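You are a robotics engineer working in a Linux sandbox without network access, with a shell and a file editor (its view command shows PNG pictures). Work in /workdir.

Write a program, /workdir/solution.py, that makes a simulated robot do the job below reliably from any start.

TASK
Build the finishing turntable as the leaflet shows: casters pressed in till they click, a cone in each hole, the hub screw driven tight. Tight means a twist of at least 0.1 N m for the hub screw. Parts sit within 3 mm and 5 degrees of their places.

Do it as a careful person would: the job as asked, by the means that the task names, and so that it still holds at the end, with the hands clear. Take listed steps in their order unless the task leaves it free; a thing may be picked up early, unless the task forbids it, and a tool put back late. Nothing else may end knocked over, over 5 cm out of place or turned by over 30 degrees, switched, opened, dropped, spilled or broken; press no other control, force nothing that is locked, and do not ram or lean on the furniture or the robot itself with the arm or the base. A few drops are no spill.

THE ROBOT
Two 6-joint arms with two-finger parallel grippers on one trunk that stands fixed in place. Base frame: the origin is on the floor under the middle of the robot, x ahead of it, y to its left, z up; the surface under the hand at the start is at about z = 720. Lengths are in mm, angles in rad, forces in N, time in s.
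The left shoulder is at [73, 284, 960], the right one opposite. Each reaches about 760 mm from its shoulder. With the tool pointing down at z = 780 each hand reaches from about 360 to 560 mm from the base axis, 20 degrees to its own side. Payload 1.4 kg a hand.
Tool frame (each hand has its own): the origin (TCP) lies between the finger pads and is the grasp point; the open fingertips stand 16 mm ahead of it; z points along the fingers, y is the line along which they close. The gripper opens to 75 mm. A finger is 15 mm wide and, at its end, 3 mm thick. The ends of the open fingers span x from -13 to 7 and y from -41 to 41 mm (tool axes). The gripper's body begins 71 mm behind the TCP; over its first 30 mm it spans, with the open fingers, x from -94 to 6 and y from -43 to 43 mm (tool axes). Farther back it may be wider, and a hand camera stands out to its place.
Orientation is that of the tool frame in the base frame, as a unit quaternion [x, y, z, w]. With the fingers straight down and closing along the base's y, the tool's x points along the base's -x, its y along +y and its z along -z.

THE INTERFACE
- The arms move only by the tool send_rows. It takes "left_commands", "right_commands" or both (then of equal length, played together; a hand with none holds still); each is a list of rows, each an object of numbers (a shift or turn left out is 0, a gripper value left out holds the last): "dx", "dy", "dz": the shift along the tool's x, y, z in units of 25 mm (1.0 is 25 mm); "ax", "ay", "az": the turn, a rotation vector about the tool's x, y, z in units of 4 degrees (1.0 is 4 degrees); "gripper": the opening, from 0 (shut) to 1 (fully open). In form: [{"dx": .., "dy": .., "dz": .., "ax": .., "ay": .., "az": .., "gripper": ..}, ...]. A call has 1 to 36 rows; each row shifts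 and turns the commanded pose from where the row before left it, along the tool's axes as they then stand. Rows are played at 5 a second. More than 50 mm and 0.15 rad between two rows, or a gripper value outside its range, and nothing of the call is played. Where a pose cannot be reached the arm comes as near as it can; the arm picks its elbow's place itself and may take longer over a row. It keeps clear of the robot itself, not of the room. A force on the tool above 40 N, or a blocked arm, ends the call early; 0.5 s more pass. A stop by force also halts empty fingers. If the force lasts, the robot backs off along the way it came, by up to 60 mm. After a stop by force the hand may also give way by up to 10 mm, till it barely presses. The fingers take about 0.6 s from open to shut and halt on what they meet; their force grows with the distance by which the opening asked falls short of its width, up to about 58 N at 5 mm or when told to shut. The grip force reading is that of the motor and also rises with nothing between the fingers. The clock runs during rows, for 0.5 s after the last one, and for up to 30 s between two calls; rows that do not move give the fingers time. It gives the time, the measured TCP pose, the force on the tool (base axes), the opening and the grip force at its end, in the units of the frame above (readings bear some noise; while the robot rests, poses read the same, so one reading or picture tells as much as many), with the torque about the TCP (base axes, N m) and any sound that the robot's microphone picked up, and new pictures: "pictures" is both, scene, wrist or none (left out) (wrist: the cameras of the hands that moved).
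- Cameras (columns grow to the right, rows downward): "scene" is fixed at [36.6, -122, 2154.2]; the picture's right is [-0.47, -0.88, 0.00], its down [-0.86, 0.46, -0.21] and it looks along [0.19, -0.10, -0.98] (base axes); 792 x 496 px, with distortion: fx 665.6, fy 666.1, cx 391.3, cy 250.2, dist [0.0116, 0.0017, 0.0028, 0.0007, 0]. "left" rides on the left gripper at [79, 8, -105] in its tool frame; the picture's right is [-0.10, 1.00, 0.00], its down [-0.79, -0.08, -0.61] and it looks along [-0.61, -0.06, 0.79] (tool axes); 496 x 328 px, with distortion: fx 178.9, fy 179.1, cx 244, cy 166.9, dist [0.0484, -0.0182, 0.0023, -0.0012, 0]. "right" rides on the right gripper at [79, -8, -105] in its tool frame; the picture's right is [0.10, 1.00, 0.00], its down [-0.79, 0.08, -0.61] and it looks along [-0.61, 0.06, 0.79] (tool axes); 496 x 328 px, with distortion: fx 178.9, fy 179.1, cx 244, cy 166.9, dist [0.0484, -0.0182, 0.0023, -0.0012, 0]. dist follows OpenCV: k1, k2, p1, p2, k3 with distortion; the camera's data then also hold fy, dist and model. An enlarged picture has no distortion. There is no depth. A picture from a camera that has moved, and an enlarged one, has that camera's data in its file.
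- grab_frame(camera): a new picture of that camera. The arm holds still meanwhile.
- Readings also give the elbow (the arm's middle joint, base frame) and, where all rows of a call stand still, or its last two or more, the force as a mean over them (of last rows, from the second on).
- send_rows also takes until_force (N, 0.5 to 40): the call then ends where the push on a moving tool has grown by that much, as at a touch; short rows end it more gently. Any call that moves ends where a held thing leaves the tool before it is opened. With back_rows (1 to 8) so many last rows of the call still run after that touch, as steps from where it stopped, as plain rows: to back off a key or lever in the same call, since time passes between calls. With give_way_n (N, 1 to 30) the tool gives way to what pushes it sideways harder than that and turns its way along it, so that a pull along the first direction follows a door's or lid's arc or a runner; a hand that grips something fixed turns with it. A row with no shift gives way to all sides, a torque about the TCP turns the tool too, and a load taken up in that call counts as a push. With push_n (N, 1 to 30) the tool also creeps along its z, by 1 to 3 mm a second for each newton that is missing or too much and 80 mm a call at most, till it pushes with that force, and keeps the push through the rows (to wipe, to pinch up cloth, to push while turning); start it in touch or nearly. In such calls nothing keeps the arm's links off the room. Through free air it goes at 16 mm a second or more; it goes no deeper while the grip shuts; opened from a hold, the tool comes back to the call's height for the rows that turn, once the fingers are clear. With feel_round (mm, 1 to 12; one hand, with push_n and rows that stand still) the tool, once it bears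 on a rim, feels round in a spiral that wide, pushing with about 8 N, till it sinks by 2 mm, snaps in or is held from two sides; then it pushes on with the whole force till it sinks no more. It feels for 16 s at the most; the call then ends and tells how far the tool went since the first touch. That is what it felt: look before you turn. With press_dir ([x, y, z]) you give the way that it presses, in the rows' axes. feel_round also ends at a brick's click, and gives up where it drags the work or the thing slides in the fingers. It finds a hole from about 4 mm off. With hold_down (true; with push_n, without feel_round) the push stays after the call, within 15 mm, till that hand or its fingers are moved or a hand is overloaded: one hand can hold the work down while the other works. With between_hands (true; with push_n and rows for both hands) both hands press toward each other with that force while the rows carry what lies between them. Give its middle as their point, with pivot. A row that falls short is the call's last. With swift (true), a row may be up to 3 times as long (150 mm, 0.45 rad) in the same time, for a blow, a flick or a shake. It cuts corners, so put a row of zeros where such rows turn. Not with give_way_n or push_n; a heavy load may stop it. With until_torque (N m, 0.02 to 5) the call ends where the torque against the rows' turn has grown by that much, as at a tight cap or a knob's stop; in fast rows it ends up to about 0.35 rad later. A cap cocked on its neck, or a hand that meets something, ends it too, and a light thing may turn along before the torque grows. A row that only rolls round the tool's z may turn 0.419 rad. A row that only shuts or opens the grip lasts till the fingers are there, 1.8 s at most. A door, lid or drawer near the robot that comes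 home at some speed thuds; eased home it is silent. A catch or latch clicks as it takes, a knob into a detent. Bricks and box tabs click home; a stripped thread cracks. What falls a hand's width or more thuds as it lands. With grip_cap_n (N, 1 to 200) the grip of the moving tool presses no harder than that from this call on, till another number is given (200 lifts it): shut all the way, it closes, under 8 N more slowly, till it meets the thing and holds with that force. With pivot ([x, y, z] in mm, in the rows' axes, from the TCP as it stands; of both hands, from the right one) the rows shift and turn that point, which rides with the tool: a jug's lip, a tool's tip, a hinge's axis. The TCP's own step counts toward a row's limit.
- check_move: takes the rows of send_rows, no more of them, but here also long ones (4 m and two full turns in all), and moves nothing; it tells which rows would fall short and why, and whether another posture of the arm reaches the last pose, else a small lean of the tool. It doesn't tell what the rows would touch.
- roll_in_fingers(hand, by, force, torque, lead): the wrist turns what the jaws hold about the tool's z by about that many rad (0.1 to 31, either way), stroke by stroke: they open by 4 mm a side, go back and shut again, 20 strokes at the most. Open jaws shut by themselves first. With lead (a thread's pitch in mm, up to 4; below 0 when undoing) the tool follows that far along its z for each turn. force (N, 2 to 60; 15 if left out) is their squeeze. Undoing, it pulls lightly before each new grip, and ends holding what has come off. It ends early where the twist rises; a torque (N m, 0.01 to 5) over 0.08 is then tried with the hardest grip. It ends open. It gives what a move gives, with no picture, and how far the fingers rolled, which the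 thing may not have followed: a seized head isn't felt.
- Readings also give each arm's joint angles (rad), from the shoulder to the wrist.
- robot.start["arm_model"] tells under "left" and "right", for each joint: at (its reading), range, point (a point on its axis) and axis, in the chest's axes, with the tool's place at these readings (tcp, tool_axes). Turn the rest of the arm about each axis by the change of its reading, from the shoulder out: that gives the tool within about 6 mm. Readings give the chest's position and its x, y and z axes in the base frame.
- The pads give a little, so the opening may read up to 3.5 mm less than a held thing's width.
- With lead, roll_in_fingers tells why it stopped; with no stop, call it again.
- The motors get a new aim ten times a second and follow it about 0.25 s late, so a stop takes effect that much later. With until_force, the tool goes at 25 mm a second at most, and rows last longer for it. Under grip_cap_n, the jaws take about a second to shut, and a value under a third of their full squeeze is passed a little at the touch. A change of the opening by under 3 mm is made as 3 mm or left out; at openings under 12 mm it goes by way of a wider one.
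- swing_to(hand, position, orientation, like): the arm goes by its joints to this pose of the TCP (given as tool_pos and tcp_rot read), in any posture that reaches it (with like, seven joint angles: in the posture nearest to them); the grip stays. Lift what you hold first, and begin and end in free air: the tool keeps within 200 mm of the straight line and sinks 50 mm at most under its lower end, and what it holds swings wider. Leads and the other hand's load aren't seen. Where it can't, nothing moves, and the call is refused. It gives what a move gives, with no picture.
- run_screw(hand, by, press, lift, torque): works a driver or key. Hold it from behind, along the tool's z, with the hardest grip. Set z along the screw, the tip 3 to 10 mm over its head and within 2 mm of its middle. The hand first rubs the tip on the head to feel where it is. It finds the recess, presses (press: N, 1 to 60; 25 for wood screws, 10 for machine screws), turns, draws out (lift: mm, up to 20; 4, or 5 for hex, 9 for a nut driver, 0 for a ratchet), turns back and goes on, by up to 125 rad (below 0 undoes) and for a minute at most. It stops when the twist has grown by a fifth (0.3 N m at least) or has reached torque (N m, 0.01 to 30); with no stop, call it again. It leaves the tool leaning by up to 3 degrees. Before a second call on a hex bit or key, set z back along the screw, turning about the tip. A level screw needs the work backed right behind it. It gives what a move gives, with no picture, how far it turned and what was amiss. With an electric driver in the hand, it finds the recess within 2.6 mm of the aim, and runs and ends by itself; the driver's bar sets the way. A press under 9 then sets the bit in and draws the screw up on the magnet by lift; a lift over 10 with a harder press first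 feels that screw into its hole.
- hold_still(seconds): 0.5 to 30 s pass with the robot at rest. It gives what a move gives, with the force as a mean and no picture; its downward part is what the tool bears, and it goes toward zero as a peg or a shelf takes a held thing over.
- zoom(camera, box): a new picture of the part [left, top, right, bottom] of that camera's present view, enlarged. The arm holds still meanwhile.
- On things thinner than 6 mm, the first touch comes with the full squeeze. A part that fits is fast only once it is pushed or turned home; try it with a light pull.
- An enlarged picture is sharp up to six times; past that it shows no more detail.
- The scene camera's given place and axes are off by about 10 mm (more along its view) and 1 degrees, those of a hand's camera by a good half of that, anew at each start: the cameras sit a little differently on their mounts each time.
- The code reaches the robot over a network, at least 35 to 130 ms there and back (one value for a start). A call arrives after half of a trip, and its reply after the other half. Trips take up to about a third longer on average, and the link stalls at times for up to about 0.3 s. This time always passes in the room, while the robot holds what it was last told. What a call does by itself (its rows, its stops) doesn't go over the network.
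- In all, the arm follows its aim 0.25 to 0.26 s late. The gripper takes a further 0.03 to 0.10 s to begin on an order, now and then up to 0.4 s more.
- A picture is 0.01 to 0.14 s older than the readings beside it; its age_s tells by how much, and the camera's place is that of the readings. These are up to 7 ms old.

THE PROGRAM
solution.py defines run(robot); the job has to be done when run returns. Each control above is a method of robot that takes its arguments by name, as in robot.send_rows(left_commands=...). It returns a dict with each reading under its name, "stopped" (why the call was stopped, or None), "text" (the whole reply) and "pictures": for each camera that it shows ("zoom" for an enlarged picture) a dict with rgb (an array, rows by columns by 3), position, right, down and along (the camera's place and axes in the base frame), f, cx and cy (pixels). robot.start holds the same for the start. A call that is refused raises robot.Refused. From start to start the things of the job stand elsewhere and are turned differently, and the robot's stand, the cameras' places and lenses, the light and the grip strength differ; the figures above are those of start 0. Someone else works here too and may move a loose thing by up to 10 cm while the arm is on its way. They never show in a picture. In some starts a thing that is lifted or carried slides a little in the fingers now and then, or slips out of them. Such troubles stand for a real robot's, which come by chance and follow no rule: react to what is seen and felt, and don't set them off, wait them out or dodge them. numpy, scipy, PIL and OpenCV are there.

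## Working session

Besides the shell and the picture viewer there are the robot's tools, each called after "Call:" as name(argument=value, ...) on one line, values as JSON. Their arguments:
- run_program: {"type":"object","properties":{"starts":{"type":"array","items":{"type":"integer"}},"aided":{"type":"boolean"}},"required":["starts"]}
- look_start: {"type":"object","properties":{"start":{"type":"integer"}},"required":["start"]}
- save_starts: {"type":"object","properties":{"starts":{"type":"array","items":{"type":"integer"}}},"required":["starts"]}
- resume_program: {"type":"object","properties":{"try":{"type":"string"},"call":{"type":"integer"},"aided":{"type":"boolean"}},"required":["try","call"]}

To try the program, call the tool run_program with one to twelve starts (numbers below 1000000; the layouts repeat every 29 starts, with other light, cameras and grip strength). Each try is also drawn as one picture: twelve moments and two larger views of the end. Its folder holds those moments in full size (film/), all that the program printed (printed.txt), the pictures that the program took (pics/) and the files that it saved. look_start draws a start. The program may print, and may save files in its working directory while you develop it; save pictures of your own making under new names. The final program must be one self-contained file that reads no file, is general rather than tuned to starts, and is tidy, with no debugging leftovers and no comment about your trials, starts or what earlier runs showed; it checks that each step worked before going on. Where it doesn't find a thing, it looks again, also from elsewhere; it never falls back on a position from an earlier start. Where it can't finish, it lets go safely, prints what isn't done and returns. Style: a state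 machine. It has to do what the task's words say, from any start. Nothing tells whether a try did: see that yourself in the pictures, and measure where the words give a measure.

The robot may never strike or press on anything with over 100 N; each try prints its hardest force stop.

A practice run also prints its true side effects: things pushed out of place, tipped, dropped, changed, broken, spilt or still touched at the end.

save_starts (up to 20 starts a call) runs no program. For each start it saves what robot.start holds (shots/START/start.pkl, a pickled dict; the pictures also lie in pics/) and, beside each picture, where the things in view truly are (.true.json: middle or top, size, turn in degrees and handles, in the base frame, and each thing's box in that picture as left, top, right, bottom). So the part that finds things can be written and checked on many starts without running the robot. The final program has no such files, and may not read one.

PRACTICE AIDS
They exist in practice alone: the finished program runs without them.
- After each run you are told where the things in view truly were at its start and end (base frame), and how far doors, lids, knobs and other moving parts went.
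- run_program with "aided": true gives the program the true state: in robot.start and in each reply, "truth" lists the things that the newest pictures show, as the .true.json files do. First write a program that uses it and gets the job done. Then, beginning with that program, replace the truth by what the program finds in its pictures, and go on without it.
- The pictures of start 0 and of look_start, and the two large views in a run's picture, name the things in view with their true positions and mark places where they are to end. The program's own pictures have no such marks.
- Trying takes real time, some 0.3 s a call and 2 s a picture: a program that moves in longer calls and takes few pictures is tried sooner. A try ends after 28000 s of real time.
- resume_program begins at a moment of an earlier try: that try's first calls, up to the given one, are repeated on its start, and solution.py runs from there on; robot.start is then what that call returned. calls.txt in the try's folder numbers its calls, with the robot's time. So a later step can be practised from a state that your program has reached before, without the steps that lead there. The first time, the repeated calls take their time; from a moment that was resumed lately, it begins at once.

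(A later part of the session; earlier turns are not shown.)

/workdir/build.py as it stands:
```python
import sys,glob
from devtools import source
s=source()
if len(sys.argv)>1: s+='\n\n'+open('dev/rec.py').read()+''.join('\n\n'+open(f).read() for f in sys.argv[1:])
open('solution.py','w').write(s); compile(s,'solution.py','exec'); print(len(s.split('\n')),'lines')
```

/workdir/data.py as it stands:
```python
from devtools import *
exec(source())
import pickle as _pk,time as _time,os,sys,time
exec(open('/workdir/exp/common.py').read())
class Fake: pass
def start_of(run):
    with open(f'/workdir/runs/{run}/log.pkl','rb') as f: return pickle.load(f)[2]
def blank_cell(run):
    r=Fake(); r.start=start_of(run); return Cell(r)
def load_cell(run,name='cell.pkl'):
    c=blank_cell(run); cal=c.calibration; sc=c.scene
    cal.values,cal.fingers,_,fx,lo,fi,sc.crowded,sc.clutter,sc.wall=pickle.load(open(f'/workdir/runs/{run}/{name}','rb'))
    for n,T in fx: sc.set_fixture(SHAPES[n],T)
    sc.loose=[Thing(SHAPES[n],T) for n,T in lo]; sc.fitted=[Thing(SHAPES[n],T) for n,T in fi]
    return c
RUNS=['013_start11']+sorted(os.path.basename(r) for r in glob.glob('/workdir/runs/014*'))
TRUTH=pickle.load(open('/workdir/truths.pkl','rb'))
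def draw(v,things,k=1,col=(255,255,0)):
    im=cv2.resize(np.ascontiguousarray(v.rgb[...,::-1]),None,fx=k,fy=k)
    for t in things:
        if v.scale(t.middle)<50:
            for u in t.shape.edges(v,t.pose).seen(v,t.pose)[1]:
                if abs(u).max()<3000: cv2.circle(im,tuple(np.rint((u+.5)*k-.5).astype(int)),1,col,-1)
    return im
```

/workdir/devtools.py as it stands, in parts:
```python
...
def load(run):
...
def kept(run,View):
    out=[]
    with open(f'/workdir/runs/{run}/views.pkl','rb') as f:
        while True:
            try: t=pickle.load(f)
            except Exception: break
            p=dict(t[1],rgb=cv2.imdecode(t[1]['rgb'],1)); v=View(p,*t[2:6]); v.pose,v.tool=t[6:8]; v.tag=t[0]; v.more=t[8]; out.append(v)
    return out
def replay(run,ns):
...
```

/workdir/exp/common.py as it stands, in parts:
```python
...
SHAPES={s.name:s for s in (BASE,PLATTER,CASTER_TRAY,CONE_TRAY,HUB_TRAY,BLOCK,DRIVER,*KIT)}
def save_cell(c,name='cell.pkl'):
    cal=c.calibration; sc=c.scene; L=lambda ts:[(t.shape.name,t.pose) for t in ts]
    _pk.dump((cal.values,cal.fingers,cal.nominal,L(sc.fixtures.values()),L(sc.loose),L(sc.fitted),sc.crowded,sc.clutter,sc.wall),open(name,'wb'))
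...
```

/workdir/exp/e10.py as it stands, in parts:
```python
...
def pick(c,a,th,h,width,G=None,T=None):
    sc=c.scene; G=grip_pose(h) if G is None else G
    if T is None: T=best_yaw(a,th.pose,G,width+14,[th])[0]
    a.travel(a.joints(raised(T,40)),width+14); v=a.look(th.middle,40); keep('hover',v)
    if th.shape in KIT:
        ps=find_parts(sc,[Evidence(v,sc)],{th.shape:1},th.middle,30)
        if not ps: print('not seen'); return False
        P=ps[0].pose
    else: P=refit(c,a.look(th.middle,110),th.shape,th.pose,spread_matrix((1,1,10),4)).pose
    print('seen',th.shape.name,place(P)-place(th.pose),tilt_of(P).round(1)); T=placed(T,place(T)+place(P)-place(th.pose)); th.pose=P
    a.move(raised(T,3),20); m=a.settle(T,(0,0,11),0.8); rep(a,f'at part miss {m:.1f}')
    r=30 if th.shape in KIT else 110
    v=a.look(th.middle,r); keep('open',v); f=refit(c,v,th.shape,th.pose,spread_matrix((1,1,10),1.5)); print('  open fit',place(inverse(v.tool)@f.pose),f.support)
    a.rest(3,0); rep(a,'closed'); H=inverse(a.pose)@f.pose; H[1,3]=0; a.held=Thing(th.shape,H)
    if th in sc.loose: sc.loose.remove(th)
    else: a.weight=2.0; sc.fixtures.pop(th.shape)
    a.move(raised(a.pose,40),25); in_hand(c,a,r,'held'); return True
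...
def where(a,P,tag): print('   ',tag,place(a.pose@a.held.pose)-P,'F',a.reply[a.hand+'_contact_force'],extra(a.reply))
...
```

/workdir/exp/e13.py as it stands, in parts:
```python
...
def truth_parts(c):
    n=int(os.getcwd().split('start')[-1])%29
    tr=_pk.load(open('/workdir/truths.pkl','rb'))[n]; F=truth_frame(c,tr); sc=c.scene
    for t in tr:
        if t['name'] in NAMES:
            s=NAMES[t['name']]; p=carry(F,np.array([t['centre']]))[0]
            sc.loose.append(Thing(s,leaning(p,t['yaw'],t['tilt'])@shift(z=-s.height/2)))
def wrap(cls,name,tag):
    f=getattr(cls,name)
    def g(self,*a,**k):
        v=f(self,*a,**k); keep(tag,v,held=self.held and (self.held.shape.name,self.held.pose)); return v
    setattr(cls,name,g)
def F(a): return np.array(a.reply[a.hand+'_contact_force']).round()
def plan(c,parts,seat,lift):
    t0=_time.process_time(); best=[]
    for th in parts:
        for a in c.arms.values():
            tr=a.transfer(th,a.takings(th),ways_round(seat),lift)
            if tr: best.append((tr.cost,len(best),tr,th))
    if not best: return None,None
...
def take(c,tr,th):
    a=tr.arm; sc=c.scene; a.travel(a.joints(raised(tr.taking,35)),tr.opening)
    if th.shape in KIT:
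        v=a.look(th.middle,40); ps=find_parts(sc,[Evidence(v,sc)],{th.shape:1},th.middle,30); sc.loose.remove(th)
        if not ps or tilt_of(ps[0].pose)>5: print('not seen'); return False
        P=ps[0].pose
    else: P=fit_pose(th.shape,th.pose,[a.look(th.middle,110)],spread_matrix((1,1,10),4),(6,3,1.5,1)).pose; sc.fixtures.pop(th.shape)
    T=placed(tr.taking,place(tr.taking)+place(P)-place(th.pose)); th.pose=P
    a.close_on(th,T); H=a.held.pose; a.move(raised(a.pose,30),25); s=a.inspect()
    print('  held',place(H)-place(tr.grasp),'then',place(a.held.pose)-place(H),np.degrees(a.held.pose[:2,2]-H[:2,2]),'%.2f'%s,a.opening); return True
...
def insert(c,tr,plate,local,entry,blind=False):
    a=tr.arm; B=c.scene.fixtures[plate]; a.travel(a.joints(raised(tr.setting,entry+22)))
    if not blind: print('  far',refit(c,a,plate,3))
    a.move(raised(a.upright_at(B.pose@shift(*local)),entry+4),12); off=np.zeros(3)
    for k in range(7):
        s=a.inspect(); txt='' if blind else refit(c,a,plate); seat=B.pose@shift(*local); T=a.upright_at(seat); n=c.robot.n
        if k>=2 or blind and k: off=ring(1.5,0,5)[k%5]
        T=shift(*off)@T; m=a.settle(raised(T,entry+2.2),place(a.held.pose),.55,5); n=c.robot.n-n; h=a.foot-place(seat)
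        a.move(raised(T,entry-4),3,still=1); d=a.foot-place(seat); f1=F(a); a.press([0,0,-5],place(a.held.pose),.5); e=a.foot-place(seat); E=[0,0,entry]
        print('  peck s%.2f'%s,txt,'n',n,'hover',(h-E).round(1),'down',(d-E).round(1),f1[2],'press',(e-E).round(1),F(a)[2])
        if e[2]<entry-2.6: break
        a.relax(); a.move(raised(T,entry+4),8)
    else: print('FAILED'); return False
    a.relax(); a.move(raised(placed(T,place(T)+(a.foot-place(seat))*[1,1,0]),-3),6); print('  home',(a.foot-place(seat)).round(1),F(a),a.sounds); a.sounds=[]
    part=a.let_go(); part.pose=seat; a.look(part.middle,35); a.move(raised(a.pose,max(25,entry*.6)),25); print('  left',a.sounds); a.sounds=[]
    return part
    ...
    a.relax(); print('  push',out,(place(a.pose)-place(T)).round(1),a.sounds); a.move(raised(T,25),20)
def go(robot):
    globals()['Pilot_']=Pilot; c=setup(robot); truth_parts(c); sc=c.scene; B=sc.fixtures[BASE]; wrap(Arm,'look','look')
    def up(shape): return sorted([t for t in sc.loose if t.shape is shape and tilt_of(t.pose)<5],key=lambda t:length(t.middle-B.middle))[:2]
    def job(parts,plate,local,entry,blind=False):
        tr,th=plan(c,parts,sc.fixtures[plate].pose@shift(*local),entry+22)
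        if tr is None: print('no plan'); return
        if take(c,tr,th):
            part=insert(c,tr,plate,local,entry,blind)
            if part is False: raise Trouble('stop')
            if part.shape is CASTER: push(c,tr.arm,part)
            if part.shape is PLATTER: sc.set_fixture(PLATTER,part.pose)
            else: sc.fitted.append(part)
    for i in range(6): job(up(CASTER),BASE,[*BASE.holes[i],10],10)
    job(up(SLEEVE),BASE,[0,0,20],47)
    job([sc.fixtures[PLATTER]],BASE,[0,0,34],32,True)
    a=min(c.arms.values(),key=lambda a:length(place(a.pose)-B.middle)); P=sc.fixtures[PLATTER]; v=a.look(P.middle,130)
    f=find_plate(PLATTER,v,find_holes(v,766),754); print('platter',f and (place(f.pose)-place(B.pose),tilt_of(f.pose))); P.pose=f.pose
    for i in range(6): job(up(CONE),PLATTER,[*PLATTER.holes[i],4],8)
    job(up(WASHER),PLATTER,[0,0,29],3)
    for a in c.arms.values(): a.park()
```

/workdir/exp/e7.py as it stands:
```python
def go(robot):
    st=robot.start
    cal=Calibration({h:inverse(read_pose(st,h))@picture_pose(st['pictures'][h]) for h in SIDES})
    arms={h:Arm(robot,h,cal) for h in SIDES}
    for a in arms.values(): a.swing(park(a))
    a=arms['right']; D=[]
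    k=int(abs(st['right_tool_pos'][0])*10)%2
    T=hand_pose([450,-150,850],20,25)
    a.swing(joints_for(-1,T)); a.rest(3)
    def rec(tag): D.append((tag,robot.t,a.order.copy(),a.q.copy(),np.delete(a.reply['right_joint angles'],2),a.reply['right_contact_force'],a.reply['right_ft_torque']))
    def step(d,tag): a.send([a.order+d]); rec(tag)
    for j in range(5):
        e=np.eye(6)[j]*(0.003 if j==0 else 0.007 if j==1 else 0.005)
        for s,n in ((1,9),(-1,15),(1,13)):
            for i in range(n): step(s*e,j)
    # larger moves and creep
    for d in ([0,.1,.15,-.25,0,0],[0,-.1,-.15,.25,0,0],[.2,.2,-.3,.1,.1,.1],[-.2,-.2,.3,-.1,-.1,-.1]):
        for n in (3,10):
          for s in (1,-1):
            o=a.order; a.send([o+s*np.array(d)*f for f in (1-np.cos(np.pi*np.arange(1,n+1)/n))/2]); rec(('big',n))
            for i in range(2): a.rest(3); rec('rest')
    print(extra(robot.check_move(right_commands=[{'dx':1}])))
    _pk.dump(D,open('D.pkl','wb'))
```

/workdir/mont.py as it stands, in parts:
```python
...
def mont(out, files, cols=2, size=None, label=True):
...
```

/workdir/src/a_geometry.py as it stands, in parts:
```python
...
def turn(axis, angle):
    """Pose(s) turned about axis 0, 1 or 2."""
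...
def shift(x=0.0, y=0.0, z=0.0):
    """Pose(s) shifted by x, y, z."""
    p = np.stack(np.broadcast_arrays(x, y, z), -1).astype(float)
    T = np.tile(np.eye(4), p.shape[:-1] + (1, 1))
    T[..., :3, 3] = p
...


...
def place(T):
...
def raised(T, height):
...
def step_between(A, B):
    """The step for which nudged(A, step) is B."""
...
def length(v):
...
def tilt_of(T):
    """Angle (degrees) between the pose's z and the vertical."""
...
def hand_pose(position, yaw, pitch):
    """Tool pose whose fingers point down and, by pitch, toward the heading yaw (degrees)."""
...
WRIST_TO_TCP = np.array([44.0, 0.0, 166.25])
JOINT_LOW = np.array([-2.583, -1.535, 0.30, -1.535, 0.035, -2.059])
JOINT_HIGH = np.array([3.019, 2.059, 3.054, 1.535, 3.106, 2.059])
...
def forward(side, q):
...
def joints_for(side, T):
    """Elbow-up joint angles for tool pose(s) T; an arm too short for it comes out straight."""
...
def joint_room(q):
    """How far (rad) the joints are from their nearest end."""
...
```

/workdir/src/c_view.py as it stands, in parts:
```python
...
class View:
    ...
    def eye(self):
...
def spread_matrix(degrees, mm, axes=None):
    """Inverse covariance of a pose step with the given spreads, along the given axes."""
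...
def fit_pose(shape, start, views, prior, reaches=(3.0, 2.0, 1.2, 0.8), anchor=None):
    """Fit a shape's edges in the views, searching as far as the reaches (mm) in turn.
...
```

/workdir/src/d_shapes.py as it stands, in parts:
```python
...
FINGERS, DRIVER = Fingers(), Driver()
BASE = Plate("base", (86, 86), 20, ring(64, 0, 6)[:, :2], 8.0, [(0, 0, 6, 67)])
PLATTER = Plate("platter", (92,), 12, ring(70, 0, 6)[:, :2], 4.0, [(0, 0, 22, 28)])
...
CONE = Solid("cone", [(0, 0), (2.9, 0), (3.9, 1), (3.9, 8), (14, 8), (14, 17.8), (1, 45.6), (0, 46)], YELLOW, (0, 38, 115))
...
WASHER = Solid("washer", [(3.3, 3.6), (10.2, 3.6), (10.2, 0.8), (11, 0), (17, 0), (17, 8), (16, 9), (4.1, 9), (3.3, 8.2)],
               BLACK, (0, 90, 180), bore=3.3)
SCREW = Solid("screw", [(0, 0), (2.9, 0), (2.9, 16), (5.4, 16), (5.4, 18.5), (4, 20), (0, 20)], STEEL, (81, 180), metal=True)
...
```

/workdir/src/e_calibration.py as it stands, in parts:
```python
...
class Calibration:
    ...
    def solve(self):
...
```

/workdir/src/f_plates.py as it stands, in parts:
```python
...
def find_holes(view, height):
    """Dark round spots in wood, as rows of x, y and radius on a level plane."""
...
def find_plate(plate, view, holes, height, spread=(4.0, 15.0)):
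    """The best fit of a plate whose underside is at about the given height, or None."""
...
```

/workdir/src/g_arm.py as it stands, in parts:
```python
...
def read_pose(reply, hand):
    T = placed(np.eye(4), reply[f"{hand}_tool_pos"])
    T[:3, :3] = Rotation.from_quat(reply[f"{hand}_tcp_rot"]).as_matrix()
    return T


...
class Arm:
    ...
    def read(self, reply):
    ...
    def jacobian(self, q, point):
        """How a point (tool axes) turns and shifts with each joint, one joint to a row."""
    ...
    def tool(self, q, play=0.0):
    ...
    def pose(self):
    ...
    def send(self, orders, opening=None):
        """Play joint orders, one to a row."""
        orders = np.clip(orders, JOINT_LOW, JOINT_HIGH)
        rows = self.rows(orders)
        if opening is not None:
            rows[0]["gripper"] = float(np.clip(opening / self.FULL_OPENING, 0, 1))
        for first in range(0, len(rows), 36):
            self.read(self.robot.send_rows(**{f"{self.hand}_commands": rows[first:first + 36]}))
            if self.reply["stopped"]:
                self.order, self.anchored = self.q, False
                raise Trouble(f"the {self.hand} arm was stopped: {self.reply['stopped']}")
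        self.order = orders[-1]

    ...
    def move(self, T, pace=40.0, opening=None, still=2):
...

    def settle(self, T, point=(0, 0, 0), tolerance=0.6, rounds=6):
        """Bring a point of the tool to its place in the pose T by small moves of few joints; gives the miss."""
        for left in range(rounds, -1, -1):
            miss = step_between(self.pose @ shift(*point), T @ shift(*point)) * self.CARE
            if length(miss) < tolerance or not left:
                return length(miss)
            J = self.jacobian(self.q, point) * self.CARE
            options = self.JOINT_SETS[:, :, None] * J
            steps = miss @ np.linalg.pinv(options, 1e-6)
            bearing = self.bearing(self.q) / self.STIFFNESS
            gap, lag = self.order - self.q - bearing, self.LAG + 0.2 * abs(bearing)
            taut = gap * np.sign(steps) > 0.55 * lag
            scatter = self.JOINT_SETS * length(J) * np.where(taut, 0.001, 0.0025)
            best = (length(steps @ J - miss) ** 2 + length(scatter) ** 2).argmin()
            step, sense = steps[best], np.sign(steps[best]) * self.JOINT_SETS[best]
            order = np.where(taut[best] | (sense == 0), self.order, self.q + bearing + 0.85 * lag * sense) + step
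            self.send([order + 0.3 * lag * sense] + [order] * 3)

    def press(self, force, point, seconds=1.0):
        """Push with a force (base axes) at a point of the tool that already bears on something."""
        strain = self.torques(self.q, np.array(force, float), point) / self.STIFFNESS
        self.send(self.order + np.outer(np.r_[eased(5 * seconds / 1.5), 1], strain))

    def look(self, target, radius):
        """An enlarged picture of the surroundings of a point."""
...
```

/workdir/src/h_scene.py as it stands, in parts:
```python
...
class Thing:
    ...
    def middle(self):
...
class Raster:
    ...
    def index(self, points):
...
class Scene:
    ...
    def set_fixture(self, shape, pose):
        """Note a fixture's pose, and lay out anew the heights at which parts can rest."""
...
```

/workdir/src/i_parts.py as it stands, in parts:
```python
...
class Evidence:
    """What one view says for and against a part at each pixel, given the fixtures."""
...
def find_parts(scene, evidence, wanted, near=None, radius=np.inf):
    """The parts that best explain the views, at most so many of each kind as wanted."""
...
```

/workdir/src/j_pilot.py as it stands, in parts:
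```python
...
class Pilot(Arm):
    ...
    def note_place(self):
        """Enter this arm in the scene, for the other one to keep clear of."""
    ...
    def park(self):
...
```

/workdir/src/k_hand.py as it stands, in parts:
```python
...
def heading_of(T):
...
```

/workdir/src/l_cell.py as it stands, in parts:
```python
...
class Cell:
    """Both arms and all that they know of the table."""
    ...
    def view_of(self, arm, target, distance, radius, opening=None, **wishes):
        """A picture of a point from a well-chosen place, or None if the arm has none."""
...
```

```bash
cd /workdir && sed 's/  */ /g; s/np.float64//g' runs/018_start0/out.txt | cut -c1-330
```

```text
swept 40.0 6.107149638999999 ['base', 'caster tray', 'cone tray', 'platter', 'hub tray', 'driver block', 'driver']
calibrated 100.0 17.147047865 [l0r1r0r2r3r2r3r0r1l0l1l2l0l1l0l1l2r0r0r2r0r0] [0.11 0.14 0.06] [0.37 0.55 0.56] wall -779.0 7
== caster right cost 0.6 cpu 2.8 t 100.0
 held [-0.71 -0. -0.34] then [-0.16 0.16 0.09] [-0.14 0.35] 0.70 20.3
 far [ 1.4 -0.3 0.5] -0.0° s0.91 i0.80
 peck s0.74 [-0.5 0.2 0.1] -0.1° s0.85 i0.77 n 3 hover [-0.3 -0.2 1.7] down [-0.1 -0.3 -5.9] 0.0 press [-0.3 -0.4 -8.7] 4.0
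 home [-0.2 0.2 1. ] [-0. 1. 8.] []
 left []
 push [([0.6, -0.6, 1.2], (8.0), []), ([0.5, -0.7, 0.8], (14.0), []), ([0.3, -0.6, -0.2], (18.0), ['snap']), ([0.2, -0.6, -0.7], (25.0), []), ([0.3, -0.9, -1.1], (30.0), [])] [ 0.6 -0.3 0.8] []
== caster right cost 0.6 cpu 3.0 t 159.4
 held [-0.8 0. 0.06] then [-0.42 0.13 0.04] [-0.18 0.05] 0.71 20.3
 far [-0.1 0.1 -0.1] 0.0° s0.92 i0.65
 peck s0.71 [-0.1 0.6 -0. ] -0.0° s0.89 i0.57 n 3 hover [-0. 0.4 2. ] down [-0.3 -0.7 -5.2] 1.0 press [-0.1 -0.8 -8.2] 5.0
 home [-0.1 -0.7 1.4] [1. 1. 7.] []
 left []
 push [([1.4, -0.8, 1.5], (8.0), []), ([1.2, -0.8, 1.1], (12.0), []), ([1.0, -0.7, -0.4], (18.0), ['snap']), ([0.9, -0.6, -0.9], (24.0), []), ([-1.1, -0.6, -2.0], (27.0), [])] [ 0.7 -1.3 1. ] []
== caster right cost 0.6 cpu 2.3 t 210.6
 held [ 0.63 -0. -0.18] then [ 0.23 0.16 -0.04] [-0.17 0.06] 0.72 20.3
 far [-0.1 0.2 0.1] -0.0° s0.95 i0.43
 peck s0.75 [-0.1 0.2 0.1] -0.1° s0.92 i0.40 n 5 hover [0.1 0.1 2.6] down [-0.2 -0.8 -5.3] 0.0 press [ 0.1 -0.9 -8.7] 4.0
 home [ 0.2 -0.9 1. ] [-0. -0. 6.] []
 left []
 push [([-0.7, -0.0, 1.5], (9.0), []), ([-0.6, -0.1, 0.1], (14.0), ['snap']), ([-0.7, -0.1, -0.4], (18.0), []), ([-0.8, -0.0, -1.2], (22.0), []), ([-1.9, -0.6, -1.8], (28.0), [])] [-0.9 -0.1 0.9] []
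== caster right cost 0.6 cpu 2.8 t 265.3
 held [ 0.33 -0. 0.66] then [ 0.33 0.13 -0.28] [-0.02 0.27] 0.72 20.3
 far [ 0. -0.4 0. ] 0.1° s0.94 i0.47
 peck s0.75 [-0. 0.1 -0.3] -0.1° s0.92 i0.44 n 4 hover [-0.1 0.1 2.1] down [ 0.4 -1. -4.8] 0.0 press [ 0.2 -0.9 -8.1] 5.0
 home [ 0.3 -1.2 1.6] [-0. 0. 9.] []
 left []
 push [([0.4, 0.7, 1.8], (8.0), []), ([0.4, 0.6, 1.3], (13.0), []), ([0.3, 0.9, -0.0], (19.0), ['snap']), ([0.3, 0.8, -0.4], (24.0), []), ([-0.7, 0.4, -1.1], (29.0), [])] [0.2 0.6 1.1] []
== caster right cost 0.7 cpu 1.7 t 317.8
 held [0.59 0. 0.07] then [0.68 0.28 0.14] [-0. -0.07] 0.78 20.1
 far [ 0.4 -0.5 0.2] 0.1° s0.95 i0.50
 peck s0.70 [ 0.2 -0.2 0.1] -0.0° s0.95 i0.43 n 5 hover [0.8 1. 3.6] down [-0. -0.3 -6.1] 0.0 press [-0.2 0.2 -8.3] 3.0
 home [ 0.1 -0.4 1.2] [-2. 1. 11.] []
 left []
 push [([-0.3, -1.6, 1.4], (13.0), []), ([-0.4, -1.6, -0.1], (18.0), ['snap']), ([-0.5, -1.5, -0.4], (25.0), []), ([-0.5, -1.4, -0.6], (29.0), []), ([-2.9, -2.2, -1.9], (31.0), [])] [ 0. -2.7 1. ] []
== caster right cost 2.6 cpu 0.9 t 376.9
 held [ 0.99 0. -0.56] then [0.7 0.03 0.54] [0.33 0.81] 0.62 20.1
 far [-0.6 -0.1 0.3] 0.1° s0.97 i0.32
 peck s0.62 [-0.5 0.1 -0.3] -0.0° s0.98 i0.30 n 5 hover [ 0.6 -0.2 2.6] down [-0.9 -1.7 -0.8] 6.0 press [ 0.5 -1.5 -1.8] 10.0
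 peck s0.67 [ 0.6 -0.3 -0.2] -0.1° s0.93 i0.31 n 1 hover [-0.3 0.1 2.6] down [-3.4 -0.3 0. ] 6.0 press [-1.4 -0.1 -1.2] 9.0
 peck s0.67 [-0.3 0.1 -0.1] 0.1° s0.92 i0.32 n 5 hover [-1.6 0.8 1.9] down [-2.7 0.5 0.1] 6.0 press [-0.8 0.8 -1.1] 9.0
 peck s0.64 [-0.1 0.2 -0.1] 0.0° s0.95 i0.30 n 3 hover [-1.1 -1. 2.5] down [-3.6 -1.4 -0. ] 6.0 press [-1.8 -0.9 -1. ] 9.0
 peck s0.66 [-0.1 -0.3 0. ] 0.0° s0.92 i0.32 n 4 hover [ 0.6 -1.3 2. ] down [-0.5 -1. -1.2] 5.0 press [ 1.4 -0.4 -2.4] 7.0
 peck s0.63 [0.3 0.1 0. ] 0.0° s0.98 i0.29 n 5 hover [1.5 0.2 2.9] down [-0. -0.6 -5.8] 0.0 press [ 1. -0.2 -8.8] 2.0
 home [ 0.4 -0.8 1.2] [1. 0. 8.] []
 left []
 push [([-0.2, -0.1, 1.6], (12.0), []), ([-0.1, -0.5, 0.5], (15.0), ['snap']), ([-0.0, -0.5, 0.2], (20.0), []), ([0.1, -0.8, 0.1], (24.0), []), ([0.2, -0.2, -0.1], (30.0), [])] [-0.6 -1.3 1.2] []
== sleeve right cost 0.0 cpu 3.1 t 488.2
 held [-0.9 0. -0.75] then [-0. 0.28 -0.37] [-0.35 0.14] 0.82 18.1
 far [ 0.1 -0.3 -0.2] -0.1° s0.98 i0.36
 peck s0.85 [0.2 0.5 0.4] 0.0° s0.98 i0.35 n 5 hover [-0. -0.9 1.8] down [ 0.6 -0.6 -6.6] 1.0 press [ 0.6 -0.5 -10.7] 0.0
 home [ 1. -0.4 -0.9] [1. 1. 9.] []
 left []
== platter right cost 1.9 cpu 1.2 t 528.2
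 held [1.74 0. 0.65] then [-1.77 0.41 0.05] [ 0.08 -0.02] 0.82 45.2
 peck s0.79 n 5 hover [ 0. -0.3 3.6] down [-1.4 -0.5 -0.7] 14.0 press [-1.7 -0.5 -0.9] 16.0
 peck s0.79 n 5 hover [-1.1 1. -1.5] down [ 0.8 -0.2 -3.9] -2.0 press [-0.8 -0.2 -5.4] -2.0
 home [ 0.9 -0. -1. ] [-4. -2. 11.] []
 left []
platter (array([ 0.05, -0.76, 33.19]), (0.16324733479780842))
== cone right cost 1.0 cpu 2.8 t 583.7
 held [1.2 0. 0.26] then [-0.87 0.33 0.66] [ 0.81 -0.17] 0.73 26.2
 far [ 1.1 -0.4 0.4] 0.1° s0.92 i0.89
 peck s0.83 [0.4 0.5 0.5] -0.1° s0.89 i0.73 n 5 hover [-0.3 0.4 2. ] down [-1.7 -0.6 -1. ] 13.0 press [-1.6 -1.4 -1.1] 16.0
 peck s0.85 [-2.7 -1. -1.2] -0.1° s0.89 i0.80 n 5 hover [-1.4 -0.3 1.1] down [ 2.1 -0.6 -0.2] 4.0 press [ 1.9 -0.4 -3.2] 1.0
 home [ 2.2 -1.6 1. ] [-4. 1. 14.] []
 left []
== cone right cost 0.6 cpu 2.8 t 647.2
 held [ 0.45 0. -1.17] then [0.43 0.23 0.19] [ 0.12 -0.61] 0.61 26.4
 far [1. 1.2 0.3] 1.1° s0.93 i0.75
 peck s0.75 [ 0.5 -0.4 0.6] 0.1° s0.90 i0.59 n 5 hover [-0.5 -0.2 3.2] down [-1. -0.2 -7.2] 2.0 press [-0.8 -0.4 -7.4] 5.0
 home [-0.7 -0.6 0.6] [-0. -0. 8.] []
 left []
== cone right cost 1.0 cpu 3.2 t 689.1
 held [-0. -0. -0.47] then [-0.24 0.27 0.07] [-0.33 -0.4 ] 0.79 26.4
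 far [-1.1 0.1 -0.4] -0.1° s0.95 i0.63
 peck s0.75 [0.4 0.5 0.6] 0.2° s0.93 i0.50 n 5 hover [-0.9 0.3 2.1] down [-1.7 -0.2 -7.6] 1.0 press [-1.8 -0.2 -8.1] 6.0
 home [-1. -0.9 -0.3] [-1. 2. 8.] []
 left []
== cone right cost 1.6 cpu 1.8 t 738.1
not seen
== cone right cost 4.4 cpu 0.5 t 747.2
Traceback (most recent call last):
 File "solution.py", line 1796, in run
 try: go(robot)
 ~~^^^^^^^
 File "solution.py", line 1898, in go
 for i in range(6): job(up(CONE),PLATTER,[*PLATTER.holes[i],4],8)
 ~~~^^^^^^^^^^^^^^^^^^^^^^^^^^^^^^^^^^^^^^^^^^
 File "solution.py", line 1887, in job
 if take(c,tr,th):
 ~~~~^^^^^^^^^
 File "solution.py", line 1850, in take
 a.close_on(th,T); H=a.held.pose; a.move(raised(a.pose,30),25); s=a.inspect()
 ~~~~~~~~~~^^^^^^
 File "solution.py", line 1650, in close_on
 self.settle(T, (0, 0, 12), 1.0, 4)
 ~~~~~~~~~~~^^^^^^^^^^^^^^^^^^^^^^^
 File "solution.py", line 1120, in settle
 self.send([order + 0.3 * lag * sense] + [order] * 3)
 ~~~~~~~~~^^^^^^^^^^^^^^^^^^^^^^^^^^^^^^^^^^^^^^^^^^^
 File "solution.py", line 1071, in send
 raise Trouble(f"the {self.hand} arm was stopped: {self.reply['stopped']}")
<run_path>.Trouble: the right arm was stopped: stopped in row 3 (right hand): the force on the tool passed its limit at 40 N (the readings are from after the stop); the commanded pose is now the measured one
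```

```bash
cd /workdir && f(){ sed 's/  */ /g; s/np.float64//g' runs/$1/out.txt | grep -v '^ *[~^]*$' | grep -v '^ push\|^ left\|^ File' | cut -c1-230; }; f 018_start7 | tail -14; echo; f 018_start14 | tail -22
python - <<'E'
from data import *
ims=[]
for run,n in (('018_start0',4),('018_start14',8)):
    for v in [v for v in kept(run,View) if v.tag=='look'][-n:]:
        H=v.more['held']; ims.append(draw(v,[Thing(SHAPES[H[0]],v.tool@H[1])] if H else []))
mont('view/a.png',ims,4,(420,278))
E
```

```text
 held [ 0.84 -0. -0.16] then [ 0.18 0.05 -0.26] [0.09 0.13] 0.65 20.4
 far [1.8 0.1 0.3] 0.0° s0.96 i0.65
 peck s0.73 [-0.4 -0.4 -0.2] -0.0° s0.94 i0.59 n 5 hover [-0.9 -0.1 0.2] down [-0.2 0.3 -4.8] -2.0 press [-0.9 0.1 -8.6] 1.0
 home [-0.4 0. 1.5] [0. 1. 4.] []
== caster right cost 0.7 cpu 2.1 t 218.9
Traceback (most recent call last):
<run_path>.Trouble: the right arm was stopped: stopped in row 4 (right hand): the arm was blocked (hand on something outside); the commanded pose is now the measured one

 home [-0.2 -0.4 1.7] [ 1. -0. 4.] []
== caster left cost 0.6 cpu 2.8 t 174.4
 held [ 0.06 0. -0.2 ] then [-0.42 0.2 -0.11] [-0.17 -0.22] 0.75 20.3
 far [-0.8 -0.4 0.6] 0.0° s0.89 i0.58
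 peck s0.75 [-0.2 -0.6 -0.1] 0.1° s0.82 i0.49 n 5 hover [-0.7 0.2 1.9] down [ 0.2 -1.5 -0.3] 4.0 press [ 0.1 -1.3 -1.3] 8.0
 peck s0.78 [0.1 1.7 0.6] -0.1° s0.77 i0.48 n 5 hover [ 0.2 -0.4 2.7] down [-0.2 -1.1 -5.5] 0.0 press [-0. -1. -9.6] 6.0
 home [-0.1 -1.1 0.7] [-2. 1. 3.] []
== caster left cost 6.5 cpu 1.8 t 238.1
not seen
== caster left cost 10.6 cpu 1.2 t 244.8
 held [ 1.41 -0. 0.19] then [0.04 0.26 0.59] [-0.3 -0.64] 0.80 20.4
 far [ 0.6 -1.6 -0.9] -0.2° s0.82 i0.62
 peck s0.72 [0.1 0.4 0.1] -0.2° s0.83 i0.57 n 1 hover [-0.2 -0.4 2. ] down [-0.2 0.6 -2. ] 2.0 press [-1.2 0.2 -3.4] 8.0
 home [ 2.2 -3.5 7.7] [-5. 5. 8.] []
Traceback (most recent call last):
<run_path>.Trouble: the left arm was stopped: stopped in row 5 (left hand): the force on the tool passed its limit at 58 N (the readings are from after the stop); the commanded pose is now the measured one
```

View /workdir/view/a.png

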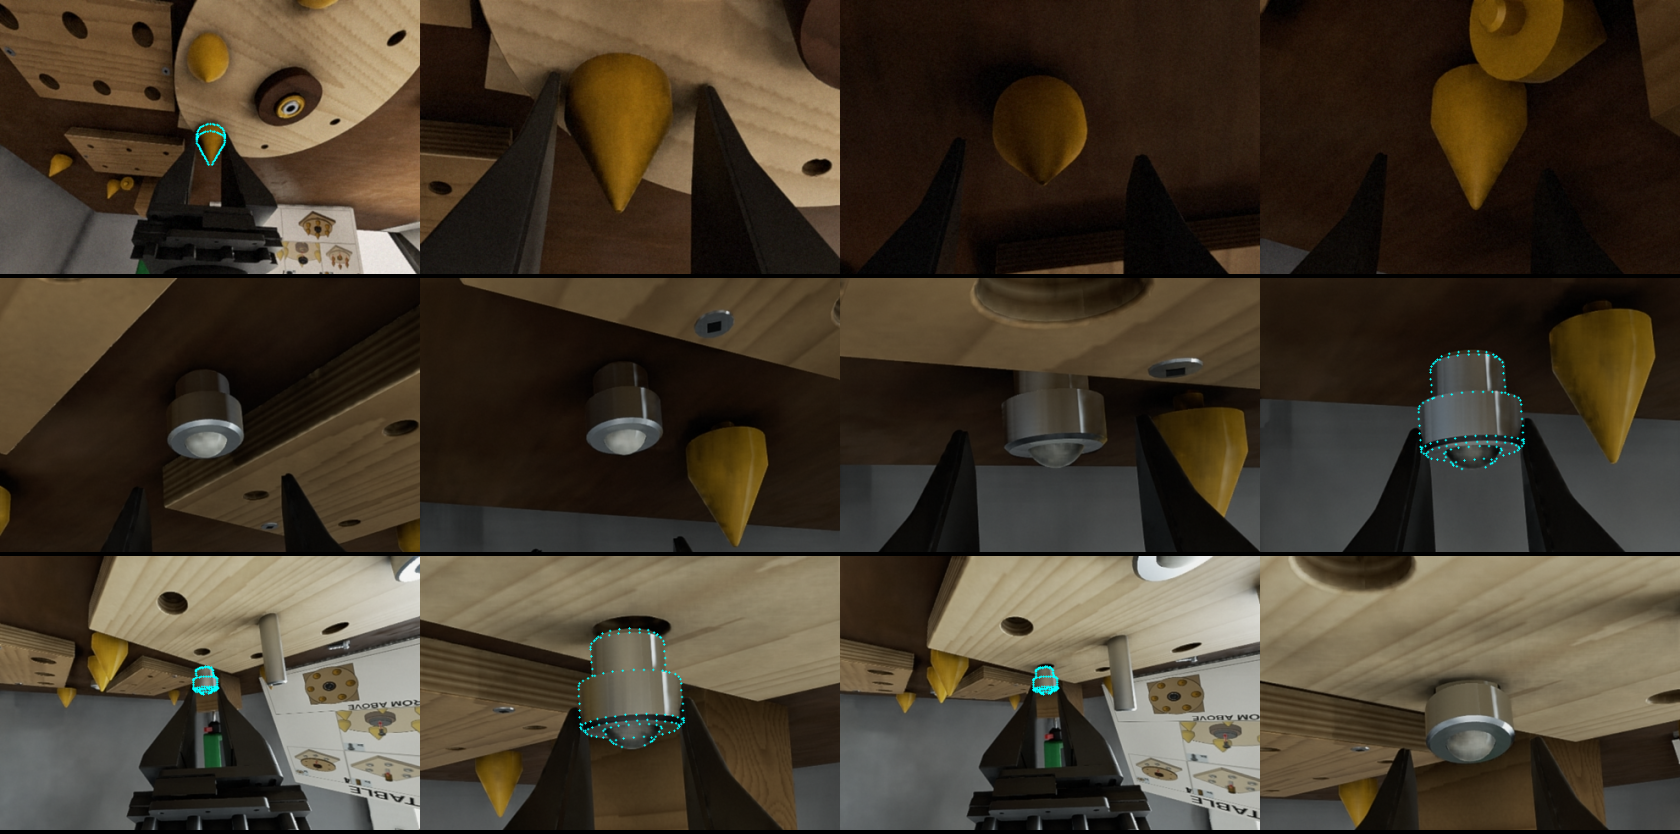

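```bash
cd /workdir && python - <<'E'
from data import *
np.set_printoptions(precision=0,suppress=True,linewidth=220,formatter={'float':lambda x:f'{x:5.0f}'})
for run in ('018_start0','018_start7'):
    R=list(replay(run,globals()))[-5:]
    for i,h,o,q,pq,r,k in R: print(i,len(k.get(h+'_commands',[])),'q',1e3*q,'gap',1e3*(o-q),r[h+'_tool_pos'],r[h+'_contact_force'])
    n,k,r=load(run)[-1]; print([np.round(list(x.values()),2).tolist() for x in k['right_commands']],r['right_tool_pos'],r['right_joint angles'])
E
```

```text
509 1 q [ -375  1361   461   975  1834   667] gap [   10   -67    59   -35    11    16] [593.0, -528.2, 773.0] [2.1, -1.4, -1.2]
511 6 q [ -372  1362   553   864  1827   668] gap [   12    21    20   -10   -12    19] [597.2, -526.7, 750.6] [-0.9, -0.2, 1.1]
512 4 q [ -372  1386   547   868  1821   675] gap [   11    -3    38   -19   -13    12] [593.7, -523.5, 738.5] [-5.5, 1.5, 1.3]
513 4 q [ -372  1414   413   939  1817   649] gap [   11   -31    84   -29    -9     1] [603.4, -527.7, 759.3] [-2.1, -0.3, 0.1]
514 4 q [ -371  1412   439   941  1816   651] gap [   11   -29    90   -31    -8    17] [597.8, -525.0, 752.6] [0.6, -1.3, 0.3]
[[0.4, -0.22, 0.4, -0.01, -0.16, 0.17], [-0.04, 0.04, -0.06, 0.01, 0.01, -0.04], [0.0, 0.0, 0.0, 0.0, 0.0, 0.0], [0.0, 0.0, 0.0, 0.0, 0.0, 0.0]] [589.2, -522.5, 739.1] [-0.372, 1.408, 0.0, 0.492, 0.925, 1.82, 0.67]
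131 4 q [  247  1110   973   979  1577   -87] gap [   -6   104    54   -53   -19    -8] [521.7, -188.8, 766.9] [1.1, 0.8, 17.8]
132 3 q [  248  1096   977   985  1582   -85] gap [   -1    13    -4    -5    -4    -3] [521.6, -188.9, 772.2] [-1.1, 0.8, 3.2]
133 6 q [  256  1085   905  1081  1587   -82] gap [    9   -37     2     5    17    14] [521.0, -185.7, 795.7] [2.8, -0.1, -1.2]
134 20 q [  788  1289   529  1140  1557  -230] gap [    3    24   -18     8   -13    19] [437.3, 68.7, 787.6] [-3.0, -2.8, 0.1]
136 7 q [  766  1400   418  1128  1569  -224] gap [   -3   115  -118   133     7     9] [453.8, 65.3, 759.2] [-8.4, -7.7, 9.4]
[[-0.81, 0.29, 0.01, 0.24, 0.4, 0.25], [0.09, -0.15, -0.01, -0.11, -0.05, -0.14], [0.0, 0.0, 0.0, 0.0, 0.0, 0.0], [0.0, 0.0, 0.0, 0.0, 0.0, 0.0]] [436.2, 49.8, 733.4] [0.766, 1.445, 0.0, 0.429, 1.171, 1.567, -0.225]
```

```bash
cd /workdir && python - <<'E'
def sub(p,*pairs):
    s=open(p).read()
    for a,b in pairs:
        assert a in s,(p,a)
        s=s.replace(a,b)
    open(p,'w').write(s)
import inspect
open('edit.py','w').write('''def sub(p,*pairs):
    p='/workdir/src/'+p if '/' not in p else p; s=open(p).read()
    for a,b in pairs:
        assert a in s,(p,a)
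        s=s.replace(a,b)
    open(p,'w').write(s)
def between(p,a,b,new):
    p='/workdir/src/'+p if '/' not in p else p; s=open(p).read(); i=s.index(a); j=s.index(b,i+1) if b else len(s)
    open(p,'w').write(s[:i]+new+s[j:])
''')
from edit import *
sub('a_geometry.py',('-1.535, 0.30, -1.535','-1.535, 0.50, -1.535'))
sub('d_shapes.py',('(86, 86), 20, ring','(86, 86), 21, ring'))
between('g_arm.py','    def settle(','    def press(','''    def settle(self, T, point=(0, 0, 0), tolerance=0.6, rounds=5):
        """Bring a point of the tool to its place in the pose T by small moves of few joints; gives the miss."""
        for left in range(rounds, -1, -1):
            miss = step_between(self.pose @ shift(*point), T @ shift(*point)) * self.CARE
            if length(miss) < tolerance or not left:
                return length(miss)
            J = self.jacobian(self.q, point) * self.CARE
            options = self.JOINT_SETS[:, :, None] * J
            steps = np.linalg.solve(options @ options.transpose(0, 2, 1) + 400 * np.eye(6), options @ miss[:, None])[..., 0]
            bearing = self.bearing(self.q) / self.STIFFNESS
            gap, lag = self.order - self.q - bearing, self.LAG + 0.2 * abs(bearing)
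            taut = gap * np.sign(steps) > 0.55 * lag
            scatter = self.JOINT_SETS * length(J) * (np.where(taut, 0.001, 0.0025) + 0.15 * abs(steps))
            best = (length(steps @ J - miss) ** 2 + length(scatter) ** 2).argmin()
            step, sense = steps[best].clip(-0.03, 0.03), np.sign(steps[best]) * self.JOINT_SETS[best]
            gap = np.where(taut[best] | (sense == 0), gap.clip(-1.7 * lag, 1.7 * lag), 0.85 * lag * sense)
            order = self.q + bearing + gap + step
            self.send([order + 0.3 * lag * sense] + [order] * 3)

''')
E
python - <<'E'
import sys; sys.path.insert(0,'/workdir')
from data import *
for x,y,p in Cell.STATIONS: print(joints_for(1,hand_pose([x,y,Cell.STATION_HEIGHT],0,p)))
# driver reach over all layouts
D={}
for run in RUNS+['018_start7']:
    c=load_cell(run); T=c.scene.fixtures[DRIVER].pose; D[run.split('start')[1]]=(place(T)[:2].round().tolist(),round(np.degrees(np.arctan2(T[1,0],T[0,0]))))
print(D)
def room(T): 
    q=joints_for(-1,T); return np.where(length(place(forward(-1,q))-place(T))<.5,joint_room(q),-1)
for h,p in ((150,55),(184,45),(184,55),(184,65),(210,45),(210,55)):
    a=[min(room(hand_pose([*P,726+h+dz],y,p)) for dz in (0,75)) for P,y in D.values()]
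    b=[]
    for n in range(29):
        B=[t for t in TRUTH[n] if t['name']=='turntable base'][0]['centre']; Y=np.arange(-180,180,10)
        b.append(np.minimum(room(hand_pose([B[0],B[1],795+h],Y,p)),room(hand_pose([B[0],B[1],830+h],Y,p))).max())
    print(h,p,'pick',np.sort(a)[:4],'screw',np.sort(b)[:8])
print([[t for t in TRUTH[n] if t['name']=='turntable base'][0]['centre'][:2] for n in range(29)])
E
grep -n . runs/018_start0/calls.txt | sed -n '498,509p' | cut -c1-110
```

```text
[-0.27  0.14  1.59  1.46  1.58 -0.27]
[-0.    0.4   1.23  1.37  1.57  0.  ]
[-0.19  0.57  0.98  1.24  1.51 -0.18]
[0.38 0.74 0.69 1.38 1.7  0.36]
[0.58 0.48 1.12 1.36 1.69 0.57]
[0.48 0.22 1.49 1.46 1.55 0.48]
{'11': ([593.0, -100.0], -2), '0': ([599.0, -411.0], -1), '14': ([589.0, -149.0], 0), '17': ([601.0, -508.0], -25), '18': ([645.0, -263.0], -18), '2': ([598.0, -106.0], 2), '22': ([598.0, -111.0], -4), '25': ([601.0, -403.0], -3), '26': ([609.0, -109.0], 2), '4': ([648.0, -306.0], 0), '9': ([701.0, -308.0], 4), '7': ([685.0, -304.0], -6)}
150 55 pick [0.5  0.64 0.84 0.91] screw [0.58 0.61 0.68 0.82 0.82 0.83 0.84 0.84]
184 45 pick [-1.   -1.    0.34  0.44] screw [-1.   -1.    0.24  0.27  0.27  0.43  0.47  0.47]
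184 55 pick [0.35 0.52 0.73 0.8 ] screw [0.46 0.54 0.61 0.7  0.71 0.71 0.81 0.84]
184 65 pick [0.73 0.84 1.   1.06] screw [0.48 0.68 0.71 0.81 0.81 0.82 0.82 0.86]
210 45 pick [-1.   -1.    0.14  0.27] screw [-1.   -1.   -0.07 -0.01 -0.01  0.24  0.29  0.29]
210 55 pick [0.19 0.39 0.63 0.7 ] screw [0.3  0.39 0.58 0.59 0.59 0.67 0.7  0.73]
[[307.0, -278.0], [438.0, -97.0], [455.0, 69.0], [539.0, 42.0], [539.0, -131.0], [495.0, 94.0], [446.0, -155.0], [489.0, -138.0], [496.0, 137.0], [541.0, -92.0], [497.0, -70.0], [518.0, 102.0], [444.0, -122.0], [461.0, 88.0], [447.0, 30.0], [447.0, 80.0], [458.0, 105.0], [440.0, -305.0], [507.0, -53.0], [569.0, -163.0], [532.0, 23.0], [485.0, -77.0], [476.0, 87.0], [425.0, -114.0], [496.0, -34.0], [425.0, -241.0], [496.0, 93.0], [474.0, 10.0], [467.0, -68.0]]
498:498 729.9 s send_rows
499:499 731.3 s send_rows
500:500 732.3 s send_rows
501:501 733.8 s send_rows
502:502 734.8 s send_rows
503:503 736.2 s send_rows
504:504 736.2 s zoom
505:505 738.1 s send_rows
506:506 747.2 s send_rows
507:507 747.2 s zoom
508:508 755.8 s send_rows
509:509 756.5 s send_rows
```

```bash
cd /workdir && cat >> exp/common.py <<'E'
def resumed(robot,run):
    now=robot.start
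    with open(f'/workdir/runs/{run}/log.pkl','rb') as f: robot.start=_pk.load(f)[2]
    c=Cell(robot); cal=c.calibration; sc=c.scene
    cal.values,cal.fingers,_,fx,lo,fi,sc.crowded,sc.clutter,sc.wall=_pk.load(open(f'/workdir/runs/{run}/cell.pkl','rb'))
    for n,T in fx: sc.set_fixture(SHAPES[n],T)
    for a in c.arms.values(): a.read(now); a.order=a.q; a.note_place()
    return c
E
python - <<'E'
s=open('/workdir/exp/e13.py').read()
s=s[:s.index('def go(robot)')]
s=s.replace("if not ps or tilt_of(ps[0].pose)>5:","if not ps:").replace("a.move(raised(T,entry-4),3,still=1)","a.move(raised(T,entry-2.5),3,still=1)").replace('[0,0,-5]','[0,0,-4]')
s=s.replace("if e[2]<entry-2.6: break","if e[2]<entry-2.4: break")
s+='''
def go(robot):
    c=resumed(robot,'018_start0'); sc=c.scene; B=sc.fixtures[BASE]; truth_parts(c); wrap(Arm,'look','look'); a=c.arms['right']; L=c.arms['left']
    sc.loose=[t for t in sc.loose if t.shape is WASHER or t.shape is CONE and t.middle[1]<-400 and t.middle[0]>400]
    v=a.look(B.middle,130); f=find_plate(PLATTER,v,find_holes(v,767),755); sc.set_fixture(PLATTER,f.pose if f else B.pose@shift(z=35)); P=sc.fixtures[PLATTER]; print(f and f.support)
    if not f:
        v=c.view_of(a,P.middle,250,130); f=max((fit_pose(PLATTER,P.pose@turn(2,k*.13),[v],spread_matrix((.2,.2,5),2),(5,3,1.5,1)) for k in range(8)),key=lambda f:f.support); print(f.support); sc.set_fixture(PLATTER,f.pose); P=sc.fixtures[PLATTER]
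    sc.fitted=[Thing(CONE,P.pose@shift(*h,4)) for h in PLATTER.holes]
    def job(th,plate,local,entry):
        tr,th=plan(c,[th],sc.fixtures[plate].pose@shift(*local),entry+22); print('lean',tilt_of(tr.grasp),place(tr.grasp),tilt_of(tr.taking))
        if take(c,tr,th): sc.fitted.append(insert(c,tr,plate,local,entry))
    job([t for t in sc.loose if t.shape is WASHER][0],PLATTER,[0,0,28.4],3.6)
    S=np.array([358,-157,724.]); V=[]
    for k in range(2): V.append(c.view_of(a,S,150,25,slant=25,unlike=V))
    ps=find_parts(sc,[Evidence(v,sc) for v in V],{SCREW:1},S,30); th=ps[0]; sc.loose.append(th); print('screw',th.middle,tilt_of(th.pose),heading_of(th.pose),th.agreement)
    job(th,PLATTER,[0,0,31],6.4)
    a.park(); print('call',robot.n); save_cell(c)
    V=[]
    for k in range(2): V.append(c.view_of(L,P.middle+[0,0,35],200,25,slant=55,unlike=V))
    L.park(); print('call',robot.n)
'''
open('/workdir/exp/e14.py','w').write(s)
E
python build.py exp/common.py exp/e14.py
```

```text
1910 lines
```

Call:
resume_program(try="018_start0", call=505, aided=true)

```text
start 0: the program ran to its end; ended at 827 s after 44 calls; force stops 0; side effects: none; picture: runs/019_start0/film.png
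truly, at the start (base frame, mm): turntable base middle [307.0, -278.0, 753.0], turned -97.0 degrees; bronze sleeve middle [296.0, -105.0, 743.0], turned -159.0 degrees; turntable platter middle [468.0, 76.0, 734.0], turned 76.0 degrees; hub washer middle [234.0, -39.0, 724.0], turned 177.0 degrees; painting cone middle [497.0, -128.0, 743.0], turned -64.0 degrees; painting cone middle [590.0, -493.0, 730.0], turned 121.0 degrees; painting cone middle [595.0, -528.0, 743.0], turned 140.0 degrees; painting cone middle [568.0, -197.0, 743.0], turned 105.0 degrees; painting cone middle [507.0, -596.0, 743.0], turned 40.0 degrees; painting cone middle [340.0, -625.0, 743.0], turned 41.0 degrees; ball caster middle [307.0, -571.0, 732.0], turned -16.0 degrees; ball caster middle [412.0, -153.0, 732.0], turned 96.0 degrees; ball caster middle [458.0, -255.0, 732.0], turned 107.0 degrees; ball caster middle [445.0, -327.0, 732.0], turned 103.0 degrees; ball caster middle [499.0, -281.0, 732.0], turned 5.0 degrees; ball caster middle [227.0, -523.0, 732.0], turned -143.0 degrees
truly, at the end (base frame, mm): turntable base middle [307.0, -278.0, 753.0], turned -97.0 degrees; bronze sleeve middle [307.0, -279.0, 764.0], turned 173.0 degrees; turntable platter middle [308.0, -279.0, 769.0], turned 70.0 degrees; hub washer middle [234.0, -39.0, 724.0], turned 177.0 degrees; painting cone middle [238.0, -291.0, 782.0], turned -20.0 degrees; painting cone middle [590.0, -493.0, 730.0], turned 121.0 degrees; painting cone middle [595.0, -528.0, 743.0], turned 140.0 degrees; painting cone middle [352.0, -333.0, 782.0], turned 88.0 degrees; painting cone middle [507.0, -596.0, 743.0], turned 40.0 degrees; painting cone middle [284.0, -345.0, 782.0], turned 46.0 degrees; ball caster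 middle [256.0, -240.0, 743.0], turned 92.0 degrees; ball caster middle [358.0, -317.0, 743.0], turned 66.0 degrees; ball caster middle [315.0, -215.0, 743.0], turned 118.0 degrees; ball caster middle [300.0, -342.0, 743.0], turned 90.0 degrees; ball caster middle [366.0, -253.0, 743.0], turned 9.0 degrees; hub screw middle [311.0, -270.0, 789.0], turned -46.0 degrees
```

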